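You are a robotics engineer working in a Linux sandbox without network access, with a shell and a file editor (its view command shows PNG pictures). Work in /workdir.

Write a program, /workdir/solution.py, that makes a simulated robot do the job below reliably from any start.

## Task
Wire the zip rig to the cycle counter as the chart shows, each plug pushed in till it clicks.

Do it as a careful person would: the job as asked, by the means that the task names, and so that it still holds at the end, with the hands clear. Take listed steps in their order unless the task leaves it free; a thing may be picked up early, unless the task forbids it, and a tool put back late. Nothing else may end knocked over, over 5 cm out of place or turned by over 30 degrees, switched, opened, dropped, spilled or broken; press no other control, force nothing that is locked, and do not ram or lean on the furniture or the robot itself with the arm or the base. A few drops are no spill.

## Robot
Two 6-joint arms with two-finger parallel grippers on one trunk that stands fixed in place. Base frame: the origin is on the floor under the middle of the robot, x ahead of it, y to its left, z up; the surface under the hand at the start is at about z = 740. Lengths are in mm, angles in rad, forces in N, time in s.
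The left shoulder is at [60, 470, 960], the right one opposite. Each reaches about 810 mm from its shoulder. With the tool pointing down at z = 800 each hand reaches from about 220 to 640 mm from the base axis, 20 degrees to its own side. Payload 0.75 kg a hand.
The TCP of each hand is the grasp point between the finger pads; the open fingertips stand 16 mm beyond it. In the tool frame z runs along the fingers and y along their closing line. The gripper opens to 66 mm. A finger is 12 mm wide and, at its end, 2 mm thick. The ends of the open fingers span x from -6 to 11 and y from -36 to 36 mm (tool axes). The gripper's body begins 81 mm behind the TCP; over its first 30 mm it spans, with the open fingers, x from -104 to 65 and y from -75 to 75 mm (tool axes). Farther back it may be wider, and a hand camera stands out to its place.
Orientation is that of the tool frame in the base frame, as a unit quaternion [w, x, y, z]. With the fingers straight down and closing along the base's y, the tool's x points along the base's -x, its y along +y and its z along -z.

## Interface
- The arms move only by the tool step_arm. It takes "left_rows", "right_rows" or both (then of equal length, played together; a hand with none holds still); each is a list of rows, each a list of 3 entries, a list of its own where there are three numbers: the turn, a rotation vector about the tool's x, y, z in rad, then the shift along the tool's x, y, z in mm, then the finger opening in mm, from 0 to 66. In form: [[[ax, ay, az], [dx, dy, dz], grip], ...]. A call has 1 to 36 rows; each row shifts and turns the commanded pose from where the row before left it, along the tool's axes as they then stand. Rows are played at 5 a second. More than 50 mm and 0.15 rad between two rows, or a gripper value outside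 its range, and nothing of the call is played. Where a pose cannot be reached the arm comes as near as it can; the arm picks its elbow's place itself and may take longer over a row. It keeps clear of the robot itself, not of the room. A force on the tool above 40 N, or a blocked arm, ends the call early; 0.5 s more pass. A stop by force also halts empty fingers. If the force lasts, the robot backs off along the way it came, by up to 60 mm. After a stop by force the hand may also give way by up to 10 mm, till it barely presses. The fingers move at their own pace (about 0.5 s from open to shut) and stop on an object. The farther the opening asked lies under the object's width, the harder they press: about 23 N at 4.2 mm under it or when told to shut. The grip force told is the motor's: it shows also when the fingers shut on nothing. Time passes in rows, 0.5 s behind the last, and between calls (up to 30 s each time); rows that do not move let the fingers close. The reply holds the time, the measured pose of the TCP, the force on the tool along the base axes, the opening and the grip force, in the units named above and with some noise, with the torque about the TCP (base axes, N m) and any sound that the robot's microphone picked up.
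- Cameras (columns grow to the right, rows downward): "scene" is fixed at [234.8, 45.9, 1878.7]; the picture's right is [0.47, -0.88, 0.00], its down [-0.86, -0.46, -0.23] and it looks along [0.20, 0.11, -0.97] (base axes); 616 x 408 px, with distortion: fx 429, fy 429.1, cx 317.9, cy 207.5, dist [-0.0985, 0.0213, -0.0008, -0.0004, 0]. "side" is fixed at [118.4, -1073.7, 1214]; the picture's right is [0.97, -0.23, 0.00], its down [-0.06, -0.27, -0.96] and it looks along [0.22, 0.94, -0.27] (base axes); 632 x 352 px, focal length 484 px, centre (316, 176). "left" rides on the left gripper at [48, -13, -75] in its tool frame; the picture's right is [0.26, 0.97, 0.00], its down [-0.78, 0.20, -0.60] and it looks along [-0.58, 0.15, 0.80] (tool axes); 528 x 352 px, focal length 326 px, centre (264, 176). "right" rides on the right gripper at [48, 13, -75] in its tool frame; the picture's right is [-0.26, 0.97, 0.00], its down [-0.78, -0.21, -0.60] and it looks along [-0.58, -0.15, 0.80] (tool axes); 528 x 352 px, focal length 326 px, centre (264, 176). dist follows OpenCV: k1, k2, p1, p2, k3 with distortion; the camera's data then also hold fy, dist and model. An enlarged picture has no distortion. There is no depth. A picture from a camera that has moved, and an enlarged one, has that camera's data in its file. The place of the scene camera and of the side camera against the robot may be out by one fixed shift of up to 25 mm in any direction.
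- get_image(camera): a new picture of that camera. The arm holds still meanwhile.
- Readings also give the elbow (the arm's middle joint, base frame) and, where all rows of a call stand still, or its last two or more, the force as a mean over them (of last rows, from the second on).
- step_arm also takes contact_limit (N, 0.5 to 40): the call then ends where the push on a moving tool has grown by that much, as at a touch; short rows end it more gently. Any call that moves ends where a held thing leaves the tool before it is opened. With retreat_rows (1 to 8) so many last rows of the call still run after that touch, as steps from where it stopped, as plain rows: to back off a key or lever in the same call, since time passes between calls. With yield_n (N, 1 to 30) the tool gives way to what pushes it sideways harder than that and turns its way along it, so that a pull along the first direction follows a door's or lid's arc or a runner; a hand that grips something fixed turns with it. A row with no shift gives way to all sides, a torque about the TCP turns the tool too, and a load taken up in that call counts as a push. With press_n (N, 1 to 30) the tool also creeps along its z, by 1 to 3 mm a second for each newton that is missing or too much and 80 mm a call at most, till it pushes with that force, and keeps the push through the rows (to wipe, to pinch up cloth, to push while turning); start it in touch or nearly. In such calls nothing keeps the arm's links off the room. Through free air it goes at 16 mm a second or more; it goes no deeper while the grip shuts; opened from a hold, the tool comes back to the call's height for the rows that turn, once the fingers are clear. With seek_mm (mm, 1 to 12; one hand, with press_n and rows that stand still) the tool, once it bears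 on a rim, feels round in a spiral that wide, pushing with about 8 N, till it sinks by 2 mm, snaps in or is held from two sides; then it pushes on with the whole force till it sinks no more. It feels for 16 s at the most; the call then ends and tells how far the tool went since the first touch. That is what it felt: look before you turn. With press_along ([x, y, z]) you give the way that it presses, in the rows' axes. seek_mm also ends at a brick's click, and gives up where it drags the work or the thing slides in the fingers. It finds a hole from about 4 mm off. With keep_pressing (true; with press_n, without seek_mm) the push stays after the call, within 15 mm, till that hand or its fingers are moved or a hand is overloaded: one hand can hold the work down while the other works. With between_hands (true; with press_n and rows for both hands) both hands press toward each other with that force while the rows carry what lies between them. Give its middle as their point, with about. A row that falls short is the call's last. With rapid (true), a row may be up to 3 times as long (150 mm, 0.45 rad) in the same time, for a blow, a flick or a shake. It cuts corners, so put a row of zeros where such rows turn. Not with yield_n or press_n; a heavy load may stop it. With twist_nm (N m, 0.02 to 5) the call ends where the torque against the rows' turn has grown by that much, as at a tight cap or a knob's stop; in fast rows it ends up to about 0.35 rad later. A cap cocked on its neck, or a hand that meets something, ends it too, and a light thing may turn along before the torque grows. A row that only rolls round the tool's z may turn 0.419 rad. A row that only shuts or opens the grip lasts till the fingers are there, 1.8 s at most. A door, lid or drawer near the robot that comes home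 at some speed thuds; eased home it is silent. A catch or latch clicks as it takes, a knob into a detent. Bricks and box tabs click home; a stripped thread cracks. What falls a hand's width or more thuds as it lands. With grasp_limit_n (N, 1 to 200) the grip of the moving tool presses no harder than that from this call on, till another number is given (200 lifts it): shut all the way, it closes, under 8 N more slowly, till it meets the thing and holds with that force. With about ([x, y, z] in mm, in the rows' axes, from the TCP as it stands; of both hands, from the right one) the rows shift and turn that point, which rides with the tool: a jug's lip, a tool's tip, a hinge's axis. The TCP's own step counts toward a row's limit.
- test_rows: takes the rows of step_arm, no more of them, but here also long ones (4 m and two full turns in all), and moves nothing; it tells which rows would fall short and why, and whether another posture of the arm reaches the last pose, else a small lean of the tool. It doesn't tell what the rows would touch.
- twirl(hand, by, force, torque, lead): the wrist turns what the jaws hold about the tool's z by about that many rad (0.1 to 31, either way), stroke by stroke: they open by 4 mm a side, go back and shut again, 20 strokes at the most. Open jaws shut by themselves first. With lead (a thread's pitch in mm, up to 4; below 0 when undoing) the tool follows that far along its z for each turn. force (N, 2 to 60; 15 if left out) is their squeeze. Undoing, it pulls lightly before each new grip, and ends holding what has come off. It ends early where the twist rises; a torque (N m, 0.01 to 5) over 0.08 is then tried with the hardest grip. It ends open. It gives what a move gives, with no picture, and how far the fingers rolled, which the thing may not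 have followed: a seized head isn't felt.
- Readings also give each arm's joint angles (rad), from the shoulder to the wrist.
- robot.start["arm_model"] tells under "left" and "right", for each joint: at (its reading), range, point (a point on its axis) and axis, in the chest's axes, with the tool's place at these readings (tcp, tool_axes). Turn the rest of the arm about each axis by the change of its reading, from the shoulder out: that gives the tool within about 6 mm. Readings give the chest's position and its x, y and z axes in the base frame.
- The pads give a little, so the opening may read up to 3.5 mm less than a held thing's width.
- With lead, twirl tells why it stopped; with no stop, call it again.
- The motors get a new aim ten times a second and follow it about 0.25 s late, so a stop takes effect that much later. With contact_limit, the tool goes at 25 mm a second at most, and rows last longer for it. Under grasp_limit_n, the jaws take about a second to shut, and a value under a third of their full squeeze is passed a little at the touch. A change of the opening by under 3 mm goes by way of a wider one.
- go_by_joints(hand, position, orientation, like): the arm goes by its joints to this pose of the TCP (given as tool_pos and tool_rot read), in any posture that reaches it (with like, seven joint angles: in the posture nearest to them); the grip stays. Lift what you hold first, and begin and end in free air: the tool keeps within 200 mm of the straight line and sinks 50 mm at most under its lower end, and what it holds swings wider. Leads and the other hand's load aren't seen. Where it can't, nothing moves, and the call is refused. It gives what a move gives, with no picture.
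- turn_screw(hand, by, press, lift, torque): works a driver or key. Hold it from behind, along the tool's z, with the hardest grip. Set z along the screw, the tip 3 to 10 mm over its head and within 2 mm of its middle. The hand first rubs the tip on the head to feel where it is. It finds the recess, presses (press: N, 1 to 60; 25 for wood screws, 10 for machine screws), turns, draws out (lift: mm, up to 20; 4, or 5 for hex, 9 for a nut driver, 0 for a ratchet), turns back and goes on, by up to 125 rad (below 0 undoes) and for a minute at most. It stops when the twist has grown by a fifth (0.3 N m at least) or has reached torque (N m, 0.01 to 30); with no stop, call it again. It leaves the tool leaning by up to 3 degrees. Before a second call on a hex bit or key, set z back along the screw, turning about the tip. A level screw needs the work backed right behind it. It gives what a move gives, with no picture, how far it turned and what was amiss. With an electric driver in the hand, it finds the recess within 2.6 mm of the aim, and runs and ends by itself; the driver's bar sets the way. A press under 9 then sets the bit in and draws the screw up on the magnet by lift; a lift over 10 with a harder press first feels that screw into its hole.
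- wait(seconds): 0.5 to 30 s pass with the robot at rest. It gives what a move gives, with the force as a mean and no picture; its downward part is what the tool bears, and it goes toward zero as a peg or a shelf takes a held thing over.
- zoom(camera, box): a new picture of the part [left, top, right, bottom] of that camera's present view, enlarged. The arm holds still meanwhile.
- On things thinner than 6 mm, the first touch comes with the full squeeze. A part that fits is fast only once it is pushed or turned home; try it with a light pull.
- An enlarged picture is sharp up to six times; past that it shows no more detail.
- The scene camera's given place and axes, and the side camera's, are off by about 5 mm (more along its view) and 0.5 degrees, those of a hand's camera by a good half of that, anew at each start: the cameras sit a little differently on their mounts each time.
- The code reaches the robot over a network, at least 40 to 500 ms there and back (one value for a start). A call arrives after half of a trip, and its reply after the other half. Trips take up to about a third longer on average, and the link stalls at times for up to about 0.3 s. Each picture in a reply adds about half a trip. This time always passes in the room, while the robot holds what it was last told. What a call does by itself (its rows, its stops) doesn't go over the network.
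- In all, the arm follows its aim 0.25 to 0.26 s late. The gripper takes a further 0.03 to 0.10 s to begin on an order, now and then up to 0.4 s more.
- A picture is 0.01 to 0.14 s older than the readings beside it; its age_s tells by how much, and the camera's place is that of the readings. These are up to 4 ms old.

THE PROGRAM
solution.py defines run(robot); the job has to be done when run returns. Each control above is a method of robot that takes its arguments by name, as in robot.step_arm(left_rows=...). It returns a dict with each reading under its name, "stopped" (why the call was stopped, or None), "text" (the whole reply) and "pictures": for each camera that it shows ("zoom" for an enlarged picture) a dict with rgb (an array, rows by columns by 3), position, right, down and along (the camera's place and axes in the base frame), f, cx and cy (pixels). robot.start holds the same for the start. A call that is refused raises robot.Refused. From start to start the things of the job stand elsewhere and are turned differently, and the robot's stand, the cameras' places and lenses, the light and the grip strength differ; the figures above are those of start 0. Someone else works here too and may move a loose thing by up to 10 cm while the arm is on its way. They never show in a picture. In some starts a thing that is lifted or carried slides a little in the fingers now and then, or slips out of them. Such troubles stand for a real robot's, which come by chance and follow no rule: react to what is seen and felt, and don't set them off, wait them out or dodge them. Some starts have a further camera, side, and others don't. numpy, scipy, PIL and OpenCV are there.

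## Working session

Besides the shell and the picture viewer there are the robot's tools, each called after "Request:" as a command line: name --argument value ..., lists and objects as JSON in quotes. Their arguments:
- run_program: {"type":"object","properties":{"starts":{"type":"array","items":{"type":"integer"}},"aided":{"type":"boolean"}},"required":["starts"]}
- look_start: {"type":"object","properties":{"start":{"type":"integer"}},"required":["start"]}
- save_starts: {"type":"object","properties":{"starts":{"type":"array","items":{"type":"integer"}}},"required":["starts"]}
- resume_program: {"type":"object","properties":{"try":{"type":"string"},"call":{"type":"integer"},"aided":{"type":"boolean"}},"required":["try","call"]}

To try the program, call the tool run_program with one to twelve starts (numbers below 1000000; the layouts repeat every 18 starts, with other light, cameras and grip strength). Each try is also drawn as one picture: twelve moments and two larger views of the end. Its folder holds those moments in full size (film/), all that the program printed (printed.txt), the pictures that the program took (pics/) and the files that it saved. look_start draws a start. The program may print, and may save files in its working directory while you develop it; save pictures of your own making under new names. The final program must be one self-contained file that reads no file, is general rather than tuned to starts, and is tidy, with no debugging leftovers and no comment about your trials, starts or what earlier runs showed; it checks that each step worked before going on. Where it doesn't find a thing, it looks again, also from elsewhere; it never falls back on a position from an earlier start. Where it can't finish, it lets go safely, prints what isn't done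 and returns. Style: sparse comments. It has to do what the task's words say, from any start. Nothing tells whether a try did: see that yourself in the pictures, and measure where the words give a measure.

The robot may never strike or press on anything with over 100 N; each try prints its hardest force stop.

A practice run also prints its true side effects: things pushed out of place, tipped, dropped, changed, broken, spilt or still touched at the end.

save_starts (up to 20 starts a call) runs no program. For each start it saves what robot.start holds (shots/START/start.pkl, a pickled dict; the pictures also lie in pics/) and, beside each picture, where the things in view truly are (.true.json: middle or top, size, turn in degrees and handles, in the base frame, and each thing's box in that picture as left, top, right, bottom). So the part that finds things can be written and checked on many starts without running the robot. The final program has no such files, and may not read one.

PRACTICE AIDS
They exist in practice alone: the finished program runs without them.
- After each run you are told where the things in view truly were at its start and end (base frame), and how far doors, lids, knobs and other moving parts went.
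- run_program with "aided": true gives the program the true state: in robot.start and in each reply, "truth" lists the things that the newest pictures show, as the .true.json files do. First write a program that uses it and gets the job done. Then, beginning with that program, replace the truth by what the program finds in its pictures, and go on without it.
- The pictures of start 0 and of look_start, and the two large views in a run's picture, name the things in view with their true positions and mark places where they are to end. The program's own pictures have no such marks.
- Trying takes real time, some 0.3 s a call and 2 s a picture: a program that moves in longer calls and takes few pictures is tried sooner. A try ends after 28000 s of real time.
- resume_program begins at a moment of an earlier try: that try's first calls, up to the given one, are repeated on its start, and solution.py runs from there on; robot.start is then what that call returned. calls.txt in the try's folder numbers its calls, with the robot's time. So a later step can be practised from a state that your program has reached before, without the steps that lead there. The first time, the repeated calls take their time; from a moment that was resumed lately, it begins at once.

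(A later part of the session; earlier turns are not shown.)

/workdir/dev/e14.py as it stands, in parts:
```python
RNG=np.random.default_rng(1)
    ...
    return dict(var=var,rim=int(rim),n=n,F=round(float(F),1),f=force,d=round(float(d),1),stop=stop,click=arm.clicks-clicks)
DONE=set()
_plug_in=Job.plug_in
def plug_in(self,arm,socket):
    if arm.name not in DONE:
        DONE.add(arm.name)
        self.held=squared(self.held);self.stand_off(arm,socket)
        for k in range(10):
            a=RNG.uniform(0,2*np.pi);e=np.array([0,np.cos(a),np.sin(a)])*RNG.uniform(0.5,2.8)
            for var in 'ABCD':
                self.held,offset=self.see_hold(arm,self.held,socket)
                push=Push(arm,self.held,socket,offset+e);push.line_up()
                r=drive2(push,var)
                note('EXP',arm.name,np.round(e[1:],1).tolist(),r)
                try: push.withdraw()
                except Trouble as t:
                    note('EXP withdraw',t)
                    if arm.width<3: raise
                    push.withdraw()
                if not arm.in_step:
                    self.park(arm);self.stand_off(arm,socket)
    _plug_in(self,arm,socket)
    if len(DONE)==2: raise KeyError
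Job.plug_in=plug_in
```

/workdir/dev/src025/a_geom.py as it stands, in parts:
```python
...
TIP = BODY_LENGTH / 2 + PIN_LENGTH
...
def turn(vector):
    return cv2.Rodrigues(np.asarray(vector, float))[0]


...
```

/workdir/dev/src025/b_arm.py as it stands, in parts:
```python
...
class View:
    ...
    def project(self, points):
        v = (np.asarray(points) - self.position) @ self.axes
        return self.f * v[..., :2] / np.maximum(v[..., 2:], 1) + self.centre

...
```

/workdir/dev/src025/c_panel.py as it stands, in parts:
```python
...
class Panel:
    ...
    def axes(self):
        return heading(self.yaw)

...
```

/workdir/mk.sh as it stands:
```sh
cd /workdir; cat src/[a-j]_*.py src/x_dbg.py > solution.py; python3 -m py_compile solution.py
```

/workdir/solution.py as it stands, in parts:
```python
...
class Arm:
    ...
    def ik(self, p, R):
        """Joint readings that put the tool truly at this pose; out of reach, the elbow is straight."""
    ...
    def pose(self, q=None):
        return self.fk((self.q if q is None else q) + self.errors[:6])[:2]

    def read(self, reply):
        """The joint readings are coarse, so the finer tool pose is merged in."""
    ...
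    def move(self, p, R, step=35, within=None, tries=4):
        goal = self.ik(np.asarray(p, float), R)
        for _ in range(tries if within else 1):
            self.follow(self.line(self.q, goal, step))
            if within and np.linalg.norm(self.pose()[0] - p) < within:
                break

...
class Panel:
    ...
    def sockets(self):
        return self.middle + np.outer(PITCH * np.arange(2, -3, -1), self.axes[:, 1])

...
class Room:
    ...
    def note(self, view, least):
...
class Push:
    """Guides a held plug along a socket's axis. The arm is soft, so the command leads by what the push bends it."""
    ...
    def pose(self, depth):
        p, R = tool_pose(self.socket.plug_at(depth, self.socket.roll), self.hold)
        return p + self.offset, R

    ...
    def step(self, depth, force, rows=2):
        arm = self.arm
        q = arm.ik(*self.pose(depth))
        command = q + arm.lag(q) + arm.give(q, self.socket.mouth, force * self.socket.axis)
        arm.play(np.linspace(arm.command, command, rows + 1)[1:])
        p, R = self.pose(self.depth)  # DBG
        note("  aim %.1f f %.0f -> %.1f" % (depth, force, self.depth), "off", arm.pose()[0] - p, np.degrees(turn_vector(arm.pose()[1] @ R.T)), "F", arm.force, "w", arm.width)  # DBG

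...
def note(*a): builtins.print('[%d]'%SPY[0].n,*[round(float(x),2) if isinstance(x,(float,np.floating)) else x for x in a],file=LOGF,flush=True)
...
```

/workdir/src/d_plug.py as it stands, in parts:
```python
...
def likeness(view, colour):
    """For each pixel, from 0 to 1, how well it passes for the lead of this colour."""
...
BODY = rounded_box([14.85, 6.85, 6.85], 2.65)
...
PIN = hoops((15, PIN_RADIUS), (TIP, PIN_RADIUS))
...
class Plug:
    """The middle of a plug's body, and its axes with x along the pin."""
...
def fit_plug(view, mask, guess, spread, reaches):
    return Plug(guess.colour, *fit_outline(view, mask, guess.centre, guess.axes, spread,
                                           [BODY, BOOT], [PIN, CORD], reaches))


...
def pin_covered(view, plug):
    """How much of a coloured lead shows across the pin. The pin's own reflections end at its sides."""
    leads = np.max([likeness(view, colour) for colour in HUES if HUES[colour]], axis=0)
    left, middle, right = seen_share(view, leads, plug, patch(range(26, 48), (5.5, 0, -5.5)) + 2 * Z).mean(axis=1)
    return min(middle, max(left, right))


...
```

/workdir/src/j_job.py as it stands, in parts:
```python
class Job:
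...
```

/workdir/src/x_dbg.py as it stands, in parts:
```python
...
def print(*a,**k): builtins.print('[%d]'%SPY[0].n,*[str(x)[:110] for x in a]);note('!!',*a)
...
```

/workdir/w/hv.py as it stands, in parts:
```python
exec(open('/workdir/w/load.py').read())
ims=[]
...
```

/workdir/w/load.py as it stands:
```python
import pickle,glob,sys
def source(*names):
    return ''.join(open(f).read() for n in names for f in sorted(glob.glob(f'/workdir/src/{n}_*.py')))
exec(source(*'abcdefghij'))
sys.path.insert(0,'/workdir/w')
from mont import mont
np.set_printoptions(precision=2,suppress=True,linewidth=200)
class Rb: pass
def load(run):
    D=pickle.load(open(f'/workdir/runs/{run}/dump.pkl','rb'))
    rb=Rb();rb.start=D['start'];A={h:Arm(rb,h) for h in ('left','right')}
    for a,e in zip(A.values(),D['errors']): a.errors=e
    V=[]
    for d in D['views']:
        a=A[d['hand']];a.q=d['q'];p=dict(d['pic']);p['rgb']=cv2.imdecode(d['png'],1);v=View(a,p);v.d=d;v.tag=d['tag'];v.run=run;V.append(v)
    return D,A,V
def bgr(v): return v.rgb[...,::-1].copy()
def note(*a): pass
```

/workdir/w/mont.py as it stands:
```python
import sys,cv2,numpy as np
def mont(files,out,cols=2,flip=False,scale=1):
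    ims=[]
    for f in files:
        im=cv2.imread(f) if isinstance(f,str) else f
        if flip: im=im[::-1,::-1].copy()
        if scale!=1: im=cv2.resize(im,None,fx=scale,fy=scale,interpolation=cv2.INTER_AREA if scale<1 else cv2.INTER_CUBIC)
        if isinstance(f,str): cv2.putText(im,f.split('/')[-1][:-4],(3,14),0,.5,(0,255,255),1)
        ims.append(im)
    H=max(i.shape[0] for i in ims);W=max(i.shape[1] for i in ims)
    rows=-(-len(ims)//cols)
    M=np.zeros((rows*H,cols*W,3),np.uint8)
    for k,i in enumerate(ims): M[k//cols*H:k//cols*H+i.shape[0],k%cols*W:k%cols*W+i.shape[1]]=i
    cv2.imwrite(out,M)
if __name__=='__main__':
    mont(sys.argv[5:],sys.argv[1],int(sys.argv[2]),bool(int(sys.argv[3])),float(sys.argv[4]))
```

```bash
cd /workdir; grep -h "EXP\|>>" runs/027_start7/log.txt runs/027_start3/log.txt | cut -c1-200; awk -F'[][]' '($2>=200 && $2<=218)' runs/027_start7/log.txt | cut -c1-170
```

```text
[133] EXP left [-2.7, -0.2] {'var': 'A', 'rim': 7, 'n': 12, 'F': 36.0, 'f': 20.0, 'd': 3.7, 'stop': 0, 'click': 0}
[152] EXP left [-2.7, -0.2] {'var': 'B', 'rim': 0, 'n': 10, 'F': 36.0, 'f': 18.0, 'd': 4.5, 'stop': 0, 'click': 0}
[172] EXP left [-2.7, -0.2] {'var': 'C', 'rim': 2, 'n': 11, 'F': 37.2, 'f': 20.0, 'd': 4.3, 'stop': 0, 'click': 0}
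[192] EXP left [-2.7, -0.2] {'var': 'D', 'rim': 0, 'n': 11, 'F': 28.3, 'f': 20.0, 'd': 4.3, 'stop': 0, 'click': 0}
[215] EXP left [1.7, 2.1] {'var': 'A', 'rim': 0, 'n': 14, 'F': 30.7, 'f': 18.0, 'd': 22.5, 'stop': 0, 'click': 0}
[216]   >> stopped in row 5 (left hand): the force on the tool passed its limit at 40 N (the readings are from after the stop); the commanded pose is now the measured one
[216] EXP withdraw stopped in row 5 (left hand): the force on the tool passed its limit at 40 N (the readings are from after the stop); the commanded pose is now the measured one
[217]   >> stopped in row 4 (left hand): the force on the tool passed its limit at 40 N (the readings are from after the stop); the commanded pose is now the measured one
[259]   >> heard: snap
[298]   >> heard: snap
[341] EXP right [-0.6, 1.4] {'var': 'A', 'rim': 1, 'n': 12, 'F': 28.4, 'f': 16.0, 'd': 24.4, 'stop': 0, 'click': 0}
[342]   >> stopped in row 4 (right hand): the force on the tool passed its limit at 40 N (the readings are from after the stop); the commanded pose is now the measured one
[342] EXP withdraw stopped in row 4 (right hand): the force on the tool passed its limit at 40 N (the readings are from after the stop); the commanded pose is now the measured one
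[343]   >> stopped in row 4 (right hand): the force on the tool passed its limit at 40 N (the readings are from after the stop); the commanded pose is now the measured one
[396]   >> heard: snap
[138] EXP left [-2.7, -0.2] {'var': 'A', 'rim': 7, 'n': 7, 'F': 15.8, 'f': 12.0, 'd': 2.0, 'stop': 0, 'click': 0}
[158] EXP left [-2.7, -0.2] {'var': 'B', 'rim': 6, 'n': 11, 'F': 22.4, 'f': 4, 'd': 21.9, 'stop': 0, 'click': 0}
[173] EXP left [-2.7, -0.2] {'var': 'C', 'rim': 7, 'n': 7, 'F': 13.1, 'f': 12.0, 'd': 2.1, 'stop': 0, 'click': 0}
[189] EXP left [-2.7, -0.2] {'var': 'D', 'rim': 7, 'n': 7, 'F': 18.6, 'f': 12.0, 'd': 2.2, 'stop': 0, 'click': 0}
[212] EXP left [1.7, 2.1] {'var': 'A', 'rim': 1, 'n': 14, 'F': 32.3, 'f': 20.0, 'd': 16.4, 'stop': 0, 'click': 0}
[213]   >> stopped in row 4 (left hand): the force on the tool passed its limit at 40 N (the readings are from after the stop); the commanded pose is now the measured one
[213] EXP withdraw stopped in row 4 (left hand): the force on the tool passed its limit at 40 N (the readings are from after the stop); the commanded pose is now the measured one
[214]   >> stopped in row 4 (left hand): the force on the tool passed its limit at 40 N (the readings are from after the stop); the commanded pose is now the measured one
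[271] EXP right [-0.6, 1.4] {'var': 'A', 'rim': 1, 'n': 11, 'F': 28.0, 'f': 12.0, 'd': 22.5, 'stop': 0, 'click': 0}
[272]   >> stopped in row 4 (right hand): the force on the tool passed its limit at 40 N (the readings are from after the stop); the commanded pose is now the measured one
[272] EXP withdraw stopped in row 4 (right hand): the force on the tool passed its limit at 40 N (the readings are from after the stop); the commanded pose is now the measured one
[273]   >> stopped in row 4 (right hand): the force on the tool passed its limit at 40 N (the readings are from after the stop); the commanded pose is now the measured one
[317]   >> heard: snap
[200]   aim 5.0 f 0 -> 3.1 off [ 0.   0.1 -0.9] [-0.2  0.2 -0. ] F [-7.3  5.4  3. ] w 12.9
[201]   aim 6.1 f 0 -> 3.7 off [ 0.  -0.3 -0.2] [-0.3  0.2 -0.2] F [-7.   6.7  3.3] w 12.9
[202]   aim 6.7 f 2 -> 5.2 off [-0.1  0.4 -1.6] [ 0.4 -0.2 -0. ] F [-8.6  5.5  2.6] w 12.9
[203]   aim 8.2 f 4 -> 6.4 off [-0.1  0.6 -1.9] [ 0.6 -0.1 -0.5] F [-10.1   4.9   1. ] w 12.9
[204]   aim 9.4 f 6 -> 9.0 off [-0.2  1.2 -2.2] [ 0.9 -0.4 -1.1] F [-9.1  4.  -1. ] w 12.9
[205]   aim 12.0 f 6 -> 10.5 off [-0.1  0.8 -2.1] [ 0.8 -0.3 -0.6] F [-12.8   6.5  -1.7] w 12.9
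[206]   aim 13.5 f 8 -> 12.5 off [-0.1  1.2 -1.8] [ 0.3 -0.1 -0.4] F [-12.2   5.6  -3.7] w 12.9
[207]   aim 15.5 f 8 -> 13.4 off [-0.   1.3 -1.4] [ 0.3  0.1 -0.4] F [-16.    6.2  -3.2] w 12.9
[208]   aim 16.4 f 10 -> 15.1 off [-0.   1.3 -1.4] [ 0.5  0.1 -0.3] F [-13.4   1.6  -1.6] w 12.9
[209]   aim 18.1 f 12 -> 17.1 off [-0.1  1.6 -1.4] [ 0.6 -0.1 -0.4] F [-19.1   5.4  -2.5] w 12.9
[210]   aim 20.1 f 12 -> 19.5 off [-0.1  1.6 -1.6] [ 0.5 -0.2 -0.5] F [-19.6   5.5  -3.6] w 12.9
[211]   aim 22.5 f 12 -> 20.5 off [-0.   1.4 -1.7] [ 0.4  0.1 -0.2] F [-24.4  10.   -1.8] w 12.9
[212]   aim 23.5 f 14 -> 20.7 off [ 0.   1.6 -1.5] [ 0.6  0.3 -0.2] F [-29.   10.   -1.7] w 12.9
[213]   aim 23.7 f 16 -> 21.3 off [ 0.   1.7 -1.3] [0.5 0.1 0.2] F [-25.9   6.4  -0.1] w 12.9
[214]   aim 24.3 f 18 -> 22.5 off [-0.1  1.6 -1.5] [ 0.5 -0.2  0.1] F [-26.4   4.4  -1.3] w 12.9
[215]   aim 22.5 f 0 -> 21.7 off [ 0.3 -1.1 -1.3] [-1.7  0.9  2.1] F [  4.7   0.  -10.8] w 13.0
[215] EXP left [1.7, 2.1] {'var': 'A', 'rim': 0, 'n': 14, 'F': 30.7, 'f': 18.0, 'd': 22.5, 'stop': 0, 'click': 0}
[216]   >> stopped in row 5 (left hand): the force on the tool passed its limit at 40 N (the readings are from after the stop); the commanded pose is now the measured one
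[216] EXP withdraw stopped in row 5 (left hand): the force on the tool passed its limit at 40 N (the readings are from after the stop); the commanded pose is now the meas
[217]   >> stopped in row 4 (left hand): the force on the tool passed its limit at 40 N (the readings are from after the stop); the commanded pose is now the measured one
[217] !! orange plug: stopped in row 4 (left hand): the force on the tool passed its limit at 40 N (the readings are from after the stop); the commanded pose is now the m
```

```bash
cd /workdir && python3 - <<'EOF'
s=open('dev/e14.py').read()
s=s.replace("DONE=set()","""def withdraw2(self):
    arm,force,F,n=self.arm,0.0,0,0
    arm.sense=np.sign(arm.ik(*self.pose(10))-arm.ik(*self.pose(20)))
    for _ in range(24):
        before=self.depth
        if before<5: break
        self.step(before-3,-force);n+=1;F=max(F,np.linalg.norm(arm.force))
        gain=before-self.depth
        if gain<2 and force<self.MOST: force+=2
        if gain>3.5: force=max(0,force-4)
    note('EXPW',n,round(float(F),1),force)
    arm.move(*self.pose(self.STAND_OFF),step=5)
Push.withdraw=withdraw2
DONE=set()""")
s=s.replace("RNG.uniform(0.5,2.8)","RNG.uniform(1,2.2)").replace("for k in range(10):","for k in range(8):").replace("a=RNG.uniform(0,2*np.pi)","a=k*np.pi/4")
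s=s.replace("    if len(DONE)==2: raise KeyError","    if len(DONE)==2: self.room.sockets[:]=[]")
open('dev/e14.py','w').write(s)
EOF
sh mk.sh; cat dev/e14.py >> solution.py
```

```text
(no output)
```

Request:
run_program --starts '[7,3]' --aided true

```text
start 7: the program ran to its end; ended at 1235 s after 1125 calls; force stops 0; side effects: none; picture: runs/028_start7/film.png
truly, at the start (base frame, mm): red lead middle [448.0, 186.0, 743.0]; red plug middle [423.0, 518.0, 747.0], turned 5.0 degrees; red plug middle [475.0, -146.0, 747.0], turned -176.0 degrees; yellow lead middle [228.0, 87.0, 743.0]; yellow plug middle [203.0, 419.0, 747.0], turned 4.0 degrees; yellow plug middle [254.0, -245.0, 747.0], turned -176.0 degrees; green lead middle [423.0, -34.0, 743.0]; green plug middle [367.0, 294.0, 747.0], turned 10.0 degrees; green plug middle [479.0, -363.0, 747.0], turned -170.0 degrees; white lead middle [338.0, 101.0, 743.0]; white plug middle [321.0, 434.0, 747.0], turned 3.0 degrees; white plug middle [355.0, -231.0, 747.0], turned -177.0 degrees; orange lead middle [493.0, 10.0, 743.0]; orange plug middle [498.0, 339.0, 747.0], turned -12.0 degrees; orange plug middle [536.0, -320.0, 747.0], turned -171.0 degrees
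truly, at the end (base frame, mm): red lead middle [386.0, 148.0, 753.0]; red plug middle [517.0, 325.0, 780.0], turned -90.0 degrees; red plug middle [507.0, -75.0, 780.0], turned -91.0 degrees; yellow lead middle [227.0, 87.0, 743.0]; yellow plug middle [203.0, 419.0, 747.0], turned 4.0 degrees; yellow plug middle [254.0, -245.0, 747.0], turned -176.0 degrees; green lead middle [423.0, -17.0, 749.0]; green plug middle [517.0, 235.0, 780.0], turned -89.0 degrees; green plug middle [478.0, -339.0, 747.0], turned -166.0 degrees; white lead middle [330.0, 101.0, 743.0]; white plug middle [321.0, 433.0, 747.0], turned 0.0 degrees; white plug middle [355.0, -231.0, 747.0], turned -177.0 degrees; orange lead middle [350.0, 19.0, 755.0]; orange plug middle [516.0, 145.0, 780.0], turned -90.0 degrees; orange plug middle [517.0, -120.0, 780.0], turned -91.0 degrees
[1065] red plug: stopped in row 2 (right hand): the arm was blocked; the commanded pose is now the measured one
[1125] Not done: no lead is plugged in.
[1125] seated [] cpu 22.465740133

start 3: the program ran to its end; ended at 905 s after 733 calls; force stops 2, the hardest at 40 N; side effects: none; picture: runs/028_start3/film.png
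truly, at the start (base frame, mm): red lead middle [341.0, 213.0, 743.0]; red plug middle [345.0, 546.0, 747.0], turned -1.0 degrees; red plug middle [336.0, -120.0, 747.0], turned 179.0 degrees; yellow lead middle [244.0, 58.0, 743.0]; yellow plug middle [277.0, 390.0, 747.0], turned -7.0 degrees; yellow plug middle [215.0, -274.0, 747.0], turned 173.0 degrees; green lead middle [361.0, 100.0, 743.0]; green plug middle [388.0, 432.0, 747.0], turned -5.0 degrees; green plug middle [333.0, -232.0, 747.0], turned 175.0 degrees; white lead middle [239.0, 189.0, 743.0]; white plug middle [266.0, 521.0, 747.0], turned -5.0 degrees; white plug middle [211.0, -143.0, 747.0], turned 176.0 degrees; orange lead middle [499.0, 77.0, 743.0]; orange plug middle [458.0, 408.0, 747.0], turned 7.0 degrees; orange plug middle [542.0, -253.0, 747.0], turned -173.0 degrees
truly, at the end (base frame, mm): red lead middle [314.0, 266.0, 743.0]; red plug middle [348.0, 589.0, 747.0], turned 0.0 degrees; red plug middle [401.0, 14.0, 747.0], turned -104.0 degrees; yellow lead middle [237.0, 59.0, 743.0]; yellow plug middle [277.0, 390.0, 747.0], turned -6.0 degrees; yellow plug middle [216.0, -272.0, 747.0], turned 175.0 degrees; green lead middle [360.0, 141.0, 743.0]; green plug middle [392.0, 471.0, 747.0], turned -1.0 degrees; green plug middle [345.0, -189.0, 747.0], turned -177.0 degrees; white lead middle [235.0, 189.0, 743.0]; white plug middle [266.0, 521.0, 747.0], turned -5.0 degrees; white plug middle [211.0, -142.0, 747.0], turned -177.0 degrees; orange lead middle [349.0, 133.0, 756.0]; orange plug middle [517.0, 245.0, 780.0], turned -90.0 degrees; orange plug middle [512.0, -20.0, 780.0], turned -90.0 degrees
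[368] orange plug: a lead hangs over its pin
[389] orange plug: it isn't where it was seen
[624] orange plug: stopped in row 2 (right hand): the force on the tool passed its limit at 40 N (the readings are f
[666] red plug: stopped in row 2 (left hand): the arm was blocked; the commanded pose is now the measured one
[668] red plug: a lead hangs over its pin
[733] Not done: no lead is plugged in.
[733] seated [] cpu 23.634383118
```

```bash
cd /workdir && for r in 028_start7 028_start3; do echo $r; grep -h "EXP\|>>\|!!\|\] hold\|covered 0.[1-9]" runs/$r/log.txt | sed "s/[{}',]//g; s/var: //; s/stop: 0 click: 0//" | cut -c1-110 | awk '/hold/{h=$0;sub(/.*hold/,"",h);sub(/ring.*/,"",h);next} /EXPW/{printf "   W %s %s %s\n",$3,$4,$5;next} /EXP /{printf "%s | %s",$0,h;next} {print}' ; done
```

```text
028_start7
[132] EXP left [1.6 0.0] A rim: 0 n: 9 F: 16.6 f: 6.0 d: 22.2  |  0.86 [ 3.7  1.8 -3.7] [ 2.  -0.9  0.7]    W 7 19.9 0
[156] EXP left [1.6 0.0] B rim: 0 n: 9 F: 19.3 f: 8.0 d: 22.0  |  0.85 [ 2.6 -0.  -1.4] [ 0.6 -1.3 -0.3]    W 6 21.2 0
[180] EXP left [1.6 0.0] C rim: 0 n: 9 F: 16.3 f: 8.0 d: 21.7  |  0.82 [ 0.1  0.4 -0. ] [-0.2  0.2 -0.1]    W 6 18.6 0
[204] EXP left [1.6 0.0] D rim: 0 n: 9 F: 24.5 f: 8.0 d: 22.8  |  0.82 [ 1.   0.3 -1.1] [-0.5 -1.5 -0. ]    W 7 19.9 0
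[232] EXP left [1.5 1.5] A rim: 0 n: 12 F: 33.2 f: 16.0 d: 22.5  |  0.86 [-0.8 -0.5  0.5] [-0.1 -0.6  0.4]    W 7 35.6 8.0
[260] EXP left [1.5 1.5] B rim: 0 n: 12 F: 33.2 f: 16.0 d: 23.0  |  0.81 [ 1.   0.3 -0.2] [-0.2 -0.  -0. ]    W 9 34.2 10.0
[271] covered 0.26
[297] EXP left [1.5 1.5] C rim: 0 n: 19 F: 33.5 f: 20 d: 5.9  |  0.8 [-2.4 -0.1  0.2] [-0.8 10.4  2.3]    W 0 0.0 0.0
[314] EXP left [1.5 1.5] D rim: 0 n: 9 F: 27.5 f: 10.0 d: 22.0  |  0.83 [ 1.1 -0.   1.3] [  0.4 -15.6  -2.5]    W 6 21.2 0
[340] EXP left [0.0 1.2] A rim: 0 n: 11 F: 39.1 f: 20.0 d: 5.6  |  0.88 [-0.2 -0.2 -0.4] [ 0.8 -1.4  0.2]    W 1 12.0 0.0
[362] EXP left [0.0 1.2] B rim: 0 n: 12 F: 28.1 f: 10 d: 21.8  |  0.86 [-0.1  0.   0.7] [0.3 0.5 0. ]    W 7 27.2 4.0
[390] EXP left [0.0 1.2] C rim: 0 n: 12 F: 25.5 f: 6 d: 21.6  |  0.86 [-0.2  0.   0.2] [-0.   0.2  0.4]    W 7 15.7 0
[417] EXP left [0.0 1.2] D rim: 0 n: 11 F: 29.1 f: 8 d: 21.6  |  0.87 [-0.4 -0.2  0.2] [ 0.4 -0.8 -0. ]    W 6 19.2 0
[443] EXP left [-1.5 1.5] A rim: 0 n: 11 F: 31.4 f: 20.0 d: 4.7  |  0.9 [-0.2  0.2  0. ] [ 0.1 -0.3  0.2]    W 0 0.0 0.0
[463] EXP left [-1.5 1.5] B rim: 0 n: 11 F: 30.9 f: 20.0 d: 4.8  |  0.88 [-0.1  0.4 -0.2] [ 0.1 -0.2 -0.5]    W 0 0.0 0.0
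[482]   >> stopped in row 2 (left hand): the arm was blocked; the commanded pose is now the measured one
[482] EXP left [-1.5 1.5] C rim: 0 n: 10 F: 30.1 f: 20.0 d: 3.4 stop: 1 click: 0 |  0.87 [-0.5 -0.3  0.6] [ 0.6 -0.1 -0.1]    W 0 0.0 0.0
[506] EXP left [-1.5 1.5] D rim: 0 n: 10 F: 34.3 f: 18.0 d: 4.7  |  0.9 [ 0.1 -0.1 -0.4] [-0.1 -1.2  0. ]    W 0 0.0 0.0
[526] EXP left [-1.4 0.0] A rim: 0 n: 11 F: 32.9 f: 20.0 d: 4.7  |  0.91 [-0.1  0.1  0.3] [-0.2 -0.2  0.1]    W 0 0.0 0.0
[555] EXP left [-1.4 0.0] B rim: 0 n: 20 F: 31.0 f: 20 d: 5.5  |  0.89 [ 0.2 -0.1  0.1] [-0.4 -0.9 -0.3]    W 1 12.1 0.0
[575] EXP left [-1.4 0.0] C rim: 0 n: 10 F: 23.1 f: 10.0 d: 22.2  |  0.86 [-1.  -0.1  0.6] [ 0.2 -0.2  0.7]    W 6 18.4 0
[597] EXP left [-1.4 0.0] D rim: 0 n: 9 F: 23.7 f: 6.0 d: 22.3  |  0.85 [ 0.2  0.3 -0.2] [-0.3 -0.9 -0.1]    W 7 15.5 0
[617] EXP left [-1.1 -1.1] A rim: 1 n: 6 F: 26.5 f: 4.0 d: 22.5  |  0.9 [-0.4 -0.1  0.6] [ 0.3 -0.8  0.3]    W 9 22.7 0
[642] EXP left [-1.1 -1.1] B rim: 7 n: 7 F: 18.7 f: 12.0 d: 2.8  |  0.8 [-0.4 -0.2  0.9] [-0.4 -0.8  0.2]    W 0 0.0 0.0
[660] EXP left [-1.1 -1.1] C rim: 4 n: 9 F: 35.3 f: 16.0 d: 3.4  |  0.91 [ 0.5  0.4 -0.9] [ 0.6 -1.8 -0.8]    W 0 0.0 0.0
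[678] EXP left [-1.1 -1.1] D rim: 2 n: 9 F: 21.2 f: 6 d: 23.8  |  0.9 [-0.1 -0.4  0.5] [ 0.5 -0.4  0.5]    W 9 19.1 0
[703] EXP left [-0.0 -2.0] A rim: 2 n: 7 F: 23.4 f: 4.0 d: 21.7  |  0.95 [-0.   0.3  0.4] [-0.1 -0.8  0. ]    W 8 15.0 0
[731] EXP left [-0.0 -2.0] B rim: 6 n: 11 F: 20.3 f: 4 d: 23.9  |  0.89 [-0.1 -0.5  0.6] [-0.1 -1.7  0.6]    W 12 15.3 0
[764] EXP left [-0.0 -2.0] C rim: 0 n: 12 F: 35.4 f: 16.0 d: 21.2  |  0.85 [-1.7 -0.2  1.7] [-1.6  1.5  0.1]    W 10 27.5 0
[790] EXP left [-0.0 -2.0] D rim: 0 n: 7 F: 21.2 f: 4.0 d: 21.8  |  0.88 [ 1.1  0.6 -1.5] [ 1.7 -1.8 -0.6]    W 9 19.2 0
[818] EXP left [1.1 -1.1] A rim: 2 n: 10 F: 21.8 f: 8.0 d: 24.4  |  0.9 [-0.5 -0.   0.4] [ 0.1 -1.3  0.3]    W 7 19.5 0
[841] EXP left [1.1 -1.1] B rim: 1 n: 8 F: 24.3 f: 6.0 d: 24.8  |  0.9 [-0.  -0.1  0.1] [ 0.1 -1.   0.2]    W 12 19.5 2
[872] EXP left [1.1 -1.1] C rim: 0 n: 10 F: 29.7 f: 12.0 d: 22.7  |  0.84 [-0.5 -0.1  0.9] [-0.7  1.4  0.2]    W 9 17.7 0
[899] EXP left [1.1 -1.1] D rim: 0 n: 9 F: 22.4 f: 8.0 d: 23.8  |  0.94 [ 0.4 -0.2 -0.9] [-1.2 -1.3 -0.7]    W 8 22.3 2
[927]   >> heard: snap
[967]   >> heard: snap
[1007]   >> heard: snap
[1045] EXP right [1.7 0.0] A rim: 2 n: 7 F: 26.4 f: 4.0 d: 25.3  |  0.81 [ 0.2  0.  -0.3] [ 0.4 -1.3 -0.6] [1055]   >> stopped in row 2 (right hand): the arm was blocked; the commanded pose is now the measured one
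[1055] EXP withdraw stopped in row 2 (right hand): the arm was blocked; the commanded pose is now the measured |  0.81 [ 0.2  0.  -0.3] [ 0.4 -1.3 -0.6] [1065]   >> stopped in row 2 (right hand): the arm was blocked; the commanded pose is now the measured one
[1065] !! red plug: stopped in row 2 (right hand): the arm was blocked; the commanded pose is now the measured
[1105]   >> heard: snap
[1125] !! Not done: no lead is plugged in.
[1125] !! seated [] cpu 22.47
028_start3
[145] EXP left [1.6 0.0] A rim: 0 n: 15 F: 30.6 f: 20.0 d: 20.4  |  0.78 [ 2.5  0.9 -1.9] [ 0.3 -0.9  0.8]    W 6 35.4 0
[171] EXP left [1.6 0.0] B rim: 0 n: 11 F: 20.6 f: 14.0 d: 21.8  |  0.75 [ 0.3 -0.3  0.4] [-0.7  2.2 -1.1]    W 6 27.2 0
[195] EXP left [1.6 0.0] C rim: 0 n: 9 F: 18.0 f: 8.0 d: 22.9  |  0.76 [ 0.1 -0.2 -0.2] [-0.   0.4  0.1]    W 8 21.2 0
[222] EXP left [1.6 0.0] D rim: 0 n: 10 F: 26.4 f: 10.0 d: 21.6  |  0.76 [0.2 0.5 0.4] [ 0.  -0.2  0.5]    W 7 14.8 0
[252] EXP left [1.5 1.5] A rim: 1 n: 14 F: 30.5 f: 20.0 d: 19.4  |  0.78 [-0.   0.3 -0.5] [ 0.3 -1.3  0.2]    W 7 36.5 2.0
[286] EXP left [1.5 1.5] B rim: 4 n: 18 F: 22.7 f: 12 d: 22.0  |  0.74 [-0.2 -0.6 -0.4] [-0.3  3.7 -0.6]    W 7 20.4 0
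[314] EXP left [1.5 1.5] C rim: 0 n: 12 F: 22.1 f: 12 d: 22.2  |  0.75 [-0.5 -0.2 -0.5] [-0.3  0.4 -0.1]    W 8 21.1 0
[343] EXP left [1.5 1.5] D rim: 0 n: 13 F: 26.9 f: 14 d: 23.6  |  0.74 [-0.2  0.3 -0.1] [0.3 0.4 0.3]    W 8 22.8 0
[353] covered 0.1
[366] EXP left [0.0 1.2] A rim: 7 n: 7 F: 14.5 f: 12.0 d: 2.4  |  0.78 [-0.3  0.3 -0.2] [-0.1  5.6  2.5]    W 0 0.0 0.0
[368] covered 0.37
[368] !! orange plug: a lead hangs over its pin
[389] !! orange plug: it isnt where it was seen
[422] EXP right [2.1 0.0] A rim: 3 n: 7 F: 31.8 f: 6.0 d: 23.8  |  0.96 [ 1.9  1.5 -0.7] [ 1.2 -1.2  0.7]    W 10 28.1 8.0
[448] EXP right [2.1 0.0] B rim: 7 n: 7 F: 16.6 f: 12.0 d: 1.0  |  0.95 [ 0.1 -0.9  0.7] [ 0.2 -6.9 -1.8]    W 0 0.0 0.0
[465] EXP right [2.1 0.0] C rim: 4 n: 8 F: 23.4 f: 6 d: 23.5  |  0.95 [ 0.1  0.3 -0.1] [-0.  -0.4  1.7]    W 8 28.6 4.0
[492] EXP right [2.1 0.0] D rim: 5 n: 10 F: 31.8 f: 6 d: 23.8  |  1.0 [ 0.3 -0.2  0.3] [ 0.1 -3.7 -1.3]    W 8 28.3 4.0
[516] EXP right [1.0 1.0] A rim: 7 n: 7 F: 18.4 f: 12.0 d: 1.4  |  1.0 [ 0.2 -0.   0.1] [-0.1 -2.2 -0.3]    W 0 0.0 0.0
[535] EXP right [1.0 1.0] B rim: 3 n: 10 F: 32.5 f: 6 d: 22.7  |  0.92 [-0.5  0.1 -0.4] [-0.7 -1.   2.5]    W 9 32.3 6.0
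[561] EXP right [1.0 1.0] C rim: 2 n: 8 F: 31.0 f: 10.0 d: 23.0  |  0.96 [0.2 0.  0.8] [-0.5 -4.1 -2.5]    W 7 31.1 0
[589] EXP right [1.0 1.0] D rim: 5 n: 12 F: 31.1 f: 8 d: 24.8  |  0.92 [0.3 0.3 0.1] [-0.6  0.3  1.1]    W 10 32.8 6.0
[616] EXP right [0.0 1.5] A rim: 1 n: 8 F: 37.4 f: 8.0 d: 24.3  |  0.94 [ 0.2 -0.5  0.7] [ 0.5 -3.6 -1.2] [622]   >> stopped in row 2 (right hand): the force on the tool passed its limit at 40 N (the readings are fro
[622] EXP withdraw stopped in row 2 (right hand): the force on the tool passed its limit at 40 N (the readings |  0.94 [ 0.2 -0.5  0.7] [ 0.5 -3.6 -1.2] [624]   >> stopped in row 2 (right hand): the force on the tool passed its limit at 40 N (the readings are fro
[624] !! orange plug: stopped in row 2 (right hand): the force on the tool passed its limit at 40 N (the readi
[666]   >> stopped in row 2 (left hand): the arm was blocked; the commanded pose is now the measured one
[666] !! red plug: stopped in row 2 (left hand): the arm was blocked; the commanded pose is now the measured o
   W 0 0.0 0.0
[668] covered 0.4
[668] !! red plug: a lead hangs over its pin
[717]   >> heard: snap
[733] !! Not done: no lead is plugged in.
[733] !! seated [] cpu 23.63
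```

```bash
cd /workdir && python3 w/hv.py 028_start3:368 028_start3:668 028_start3:353 028_start7:271 025_start12:433 025_start12:590
```

```text
(no output)
```

View /workdir/w/m.png

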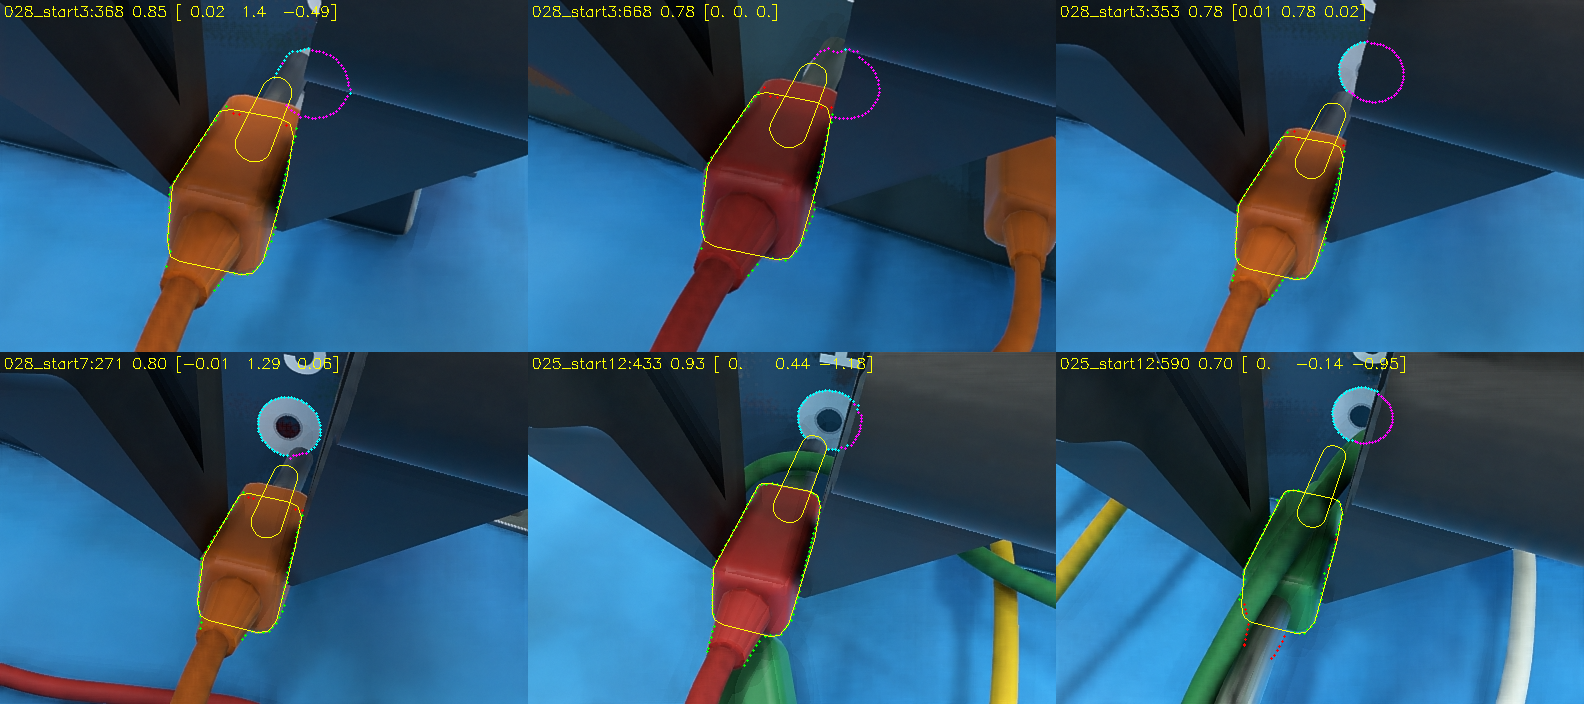

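```bash
cd /workdir && cat > w/h5.py <<'EOF'
exec(open('/workdir/w/load.py').read())
import time
ims=[];out=[]
def draw(v,ps,txt):
    im=bgr(v)
    for p,c in zip(ps,((0,0,255),(0,255,255))):
        for s in (PIN,BODY): cv2.polylines(im,[cv2.convexHull(np.int32(v.project(p.centre+s@p.axes.T)))],True,c,1)
    im=cv2.rotate(im,cv2.ROTATE_180);cv2.putText(im,txt,(3,16),0,.5,(0,255,255),1);return im
for d in sorted(glob.glob('runs/028*')+glob.glob('runs/026*')):
    run=d[5:];D,A,V=load(run)
    for v in V:
        if v.tag!='see_hold': continue
        g=Plug(**v.d['loc']['guess']);mask=likeness(v,g.colour);fits=[];t=time.time()
        for shift, pitch in itertools.product(((0, 0, 0), (7, 0, 0), (-7, 0, 0), (0, 0, -6)), (0, 0.3, -0.3)):
            fits.append(fit_plug(v,mask,Plug(g.colour, g.centre + g.axes @ shift, g.axes @ turn(Y * pitch)),Job.HELD,(5, 3, 2, 1, 0.6, 0.6)))
            fits[-1].score -= (np.linalg.norm(fits[-1].centre - g.centre) / 35) ** 2
        best=max(fits,key=lambda f:f.score);first=next((f for f in fits if f.score>.8),best)
        tip=lambda p:g.axes.T@(p.centre+TIP*p.axes[:,0]-g.centre)
        dd=tip(best)-tip(first);cov=pin_covered(v,best)
        out.append((np.hypot(*dd[1:]),best.score,cov,time.time()-t))
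        if np.hypot(*dd[1:])>1.0 or cov>.1:
            print(run,v.d['n'],g.colour,dd,round(first.score,2),round(best.score,2),'cov',round(cov,2),'k',fits.index(best));ims.append(draw(v,(first,best),'%s %d %.2f %.2f'%(run,v.d['n'],first.score,best.score)))
print(len(out),np.percentile(out,[10,50,90],axis=0))
mont(ims[:12],'w/m.png',3)
EOF
python3 w/h5.py
```

```text
028_start3 368 orange [0. 0. 0.] 0.85 0.85 cov 0.37 k 7
028_start3 668 red [0. 0. 0.] 0.78 0.78 cov 0.4 k 7
028_start7 164 orange [-1.92  1.37 -5.41] 0.82 0.83 cov 0.14 k 10
028_start7 271 orange [0. 0. 0.] 0.8 0.8 cov 0.26 k 10
028_start7 628 orange [0.57 0.15 1.04] 0.8 0.93 cov 0.0 k 5
028_start7 745 orange [0.97 0.38 1.37] 0.85 0.92 cov 0.0 k 11
028_start7 776 orange [ 0.32 -0.18  1.07] 0.88 0.92 cov 0.0 k 11
120 [[0.   0.76 0.   0.18]
 [0.08 0.91 0.   0.18]
 [0.47 0.99 0.   0.19]]
```

View /workdir/w/m.png

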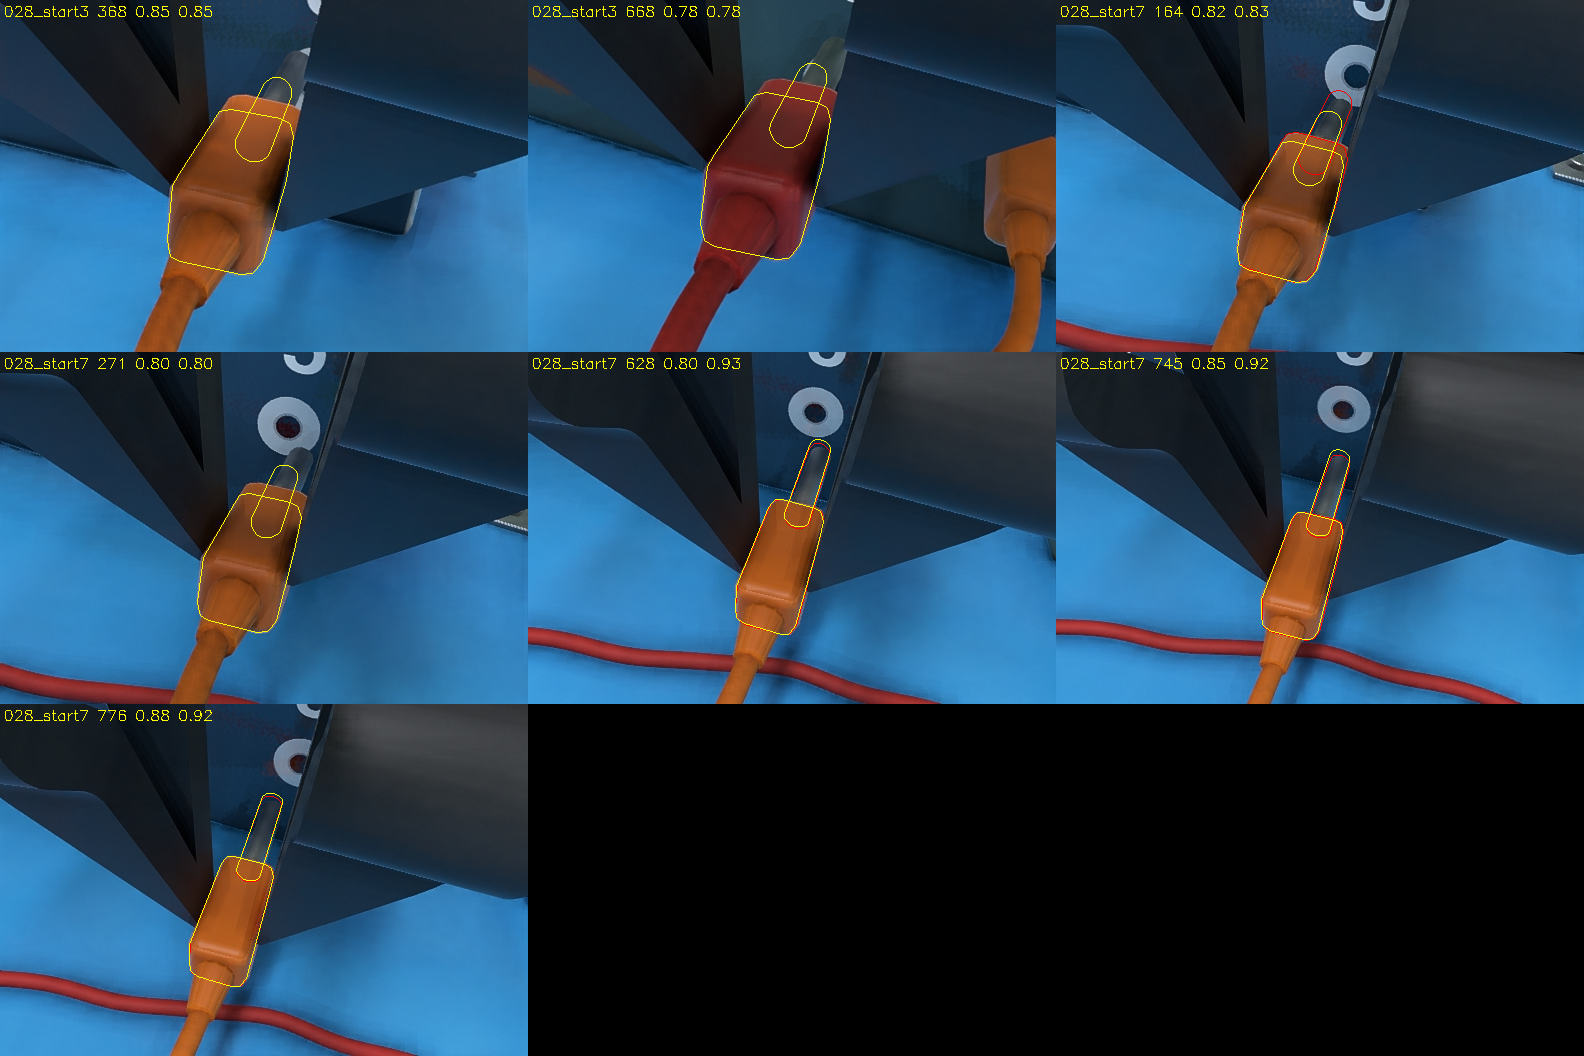

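```bash
cd /workdir && sed -i 's|            fits\[-1\].score -= (np.linalg.norm(fits\[-1\].centre - g.centre) / 35) \*\* 2|&\n            fits[-1].old=fits[-1].score;fits[-1].score-=0.4*seen_share(v,mask,fits[-1],patch((17,18,19),(-5,-4,4,5))+6*Z).mean()|; s|first=next((f for f in fits if f.score>.8),best)|first=next((f for f in fits if f.old>.8),max(fits,key=lambda f:f.old))|; s|runs/026\*.)|runs/026*'"'"')+glob.glob('"'"'runs/025*'"'"')|' w/h5.py && python3 w/h5.py
```

```text
025_start12 408 green [ 0.13  0.13 -0.2 ] 0.65 0.68 cov 0.69 k 10
025_start12 433 red [ 0.13 -0.01  0.08] 0.93 0.94 cov 0.46 k 11
025_start12 590 green [0. 0. 0.] 0.7 0.7 cov 0.52 k 10
025_start14 397 red [-0.26  0.29 -1.36] 0.97 1.0 cov 0.0 k 4
025_start15 544 yellow [0.27 0.44 0.11] 0.84 0.88 cov 0.13 k 3
025_start8 481 yellow [ 0.04  0.43 -1.02] 0.82 0.87 cov 0.0 k 10
028_start3 353 orange [ 1.15 -1.86  5.16] 0.58 0.75 cov 0.0 k 11
028_start3 368 orange [ 1.15 -2.4   7.51] 0.45 0.73 cov 0.0 k 6
028_start3 668 red [ 3.55 -1.67  6.65] 0.38 0.63 cov 0.0 k 6
028_start7 271 orange [ 4.04 -1.4   6.64] 0.4 0.75 cov 0.0 k 5
028_start7 628 orange [0.57 0.15 1.04] 0.8 0.93 cov 0.0 k 5
028_start7 745 orange [0.97 0.38 1.37] 0.85 0.92 cov 0.0 k 11
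028_start7 776 orange [ 0.32 -0.18  1.07] 0.88 0.92 cov 0.0 k 11
240 [[0.   0.75 0.   0.2 ]
 [0.09 0.91 0.   0.21]
 [0.45 0.99 0.   0.24]]
```

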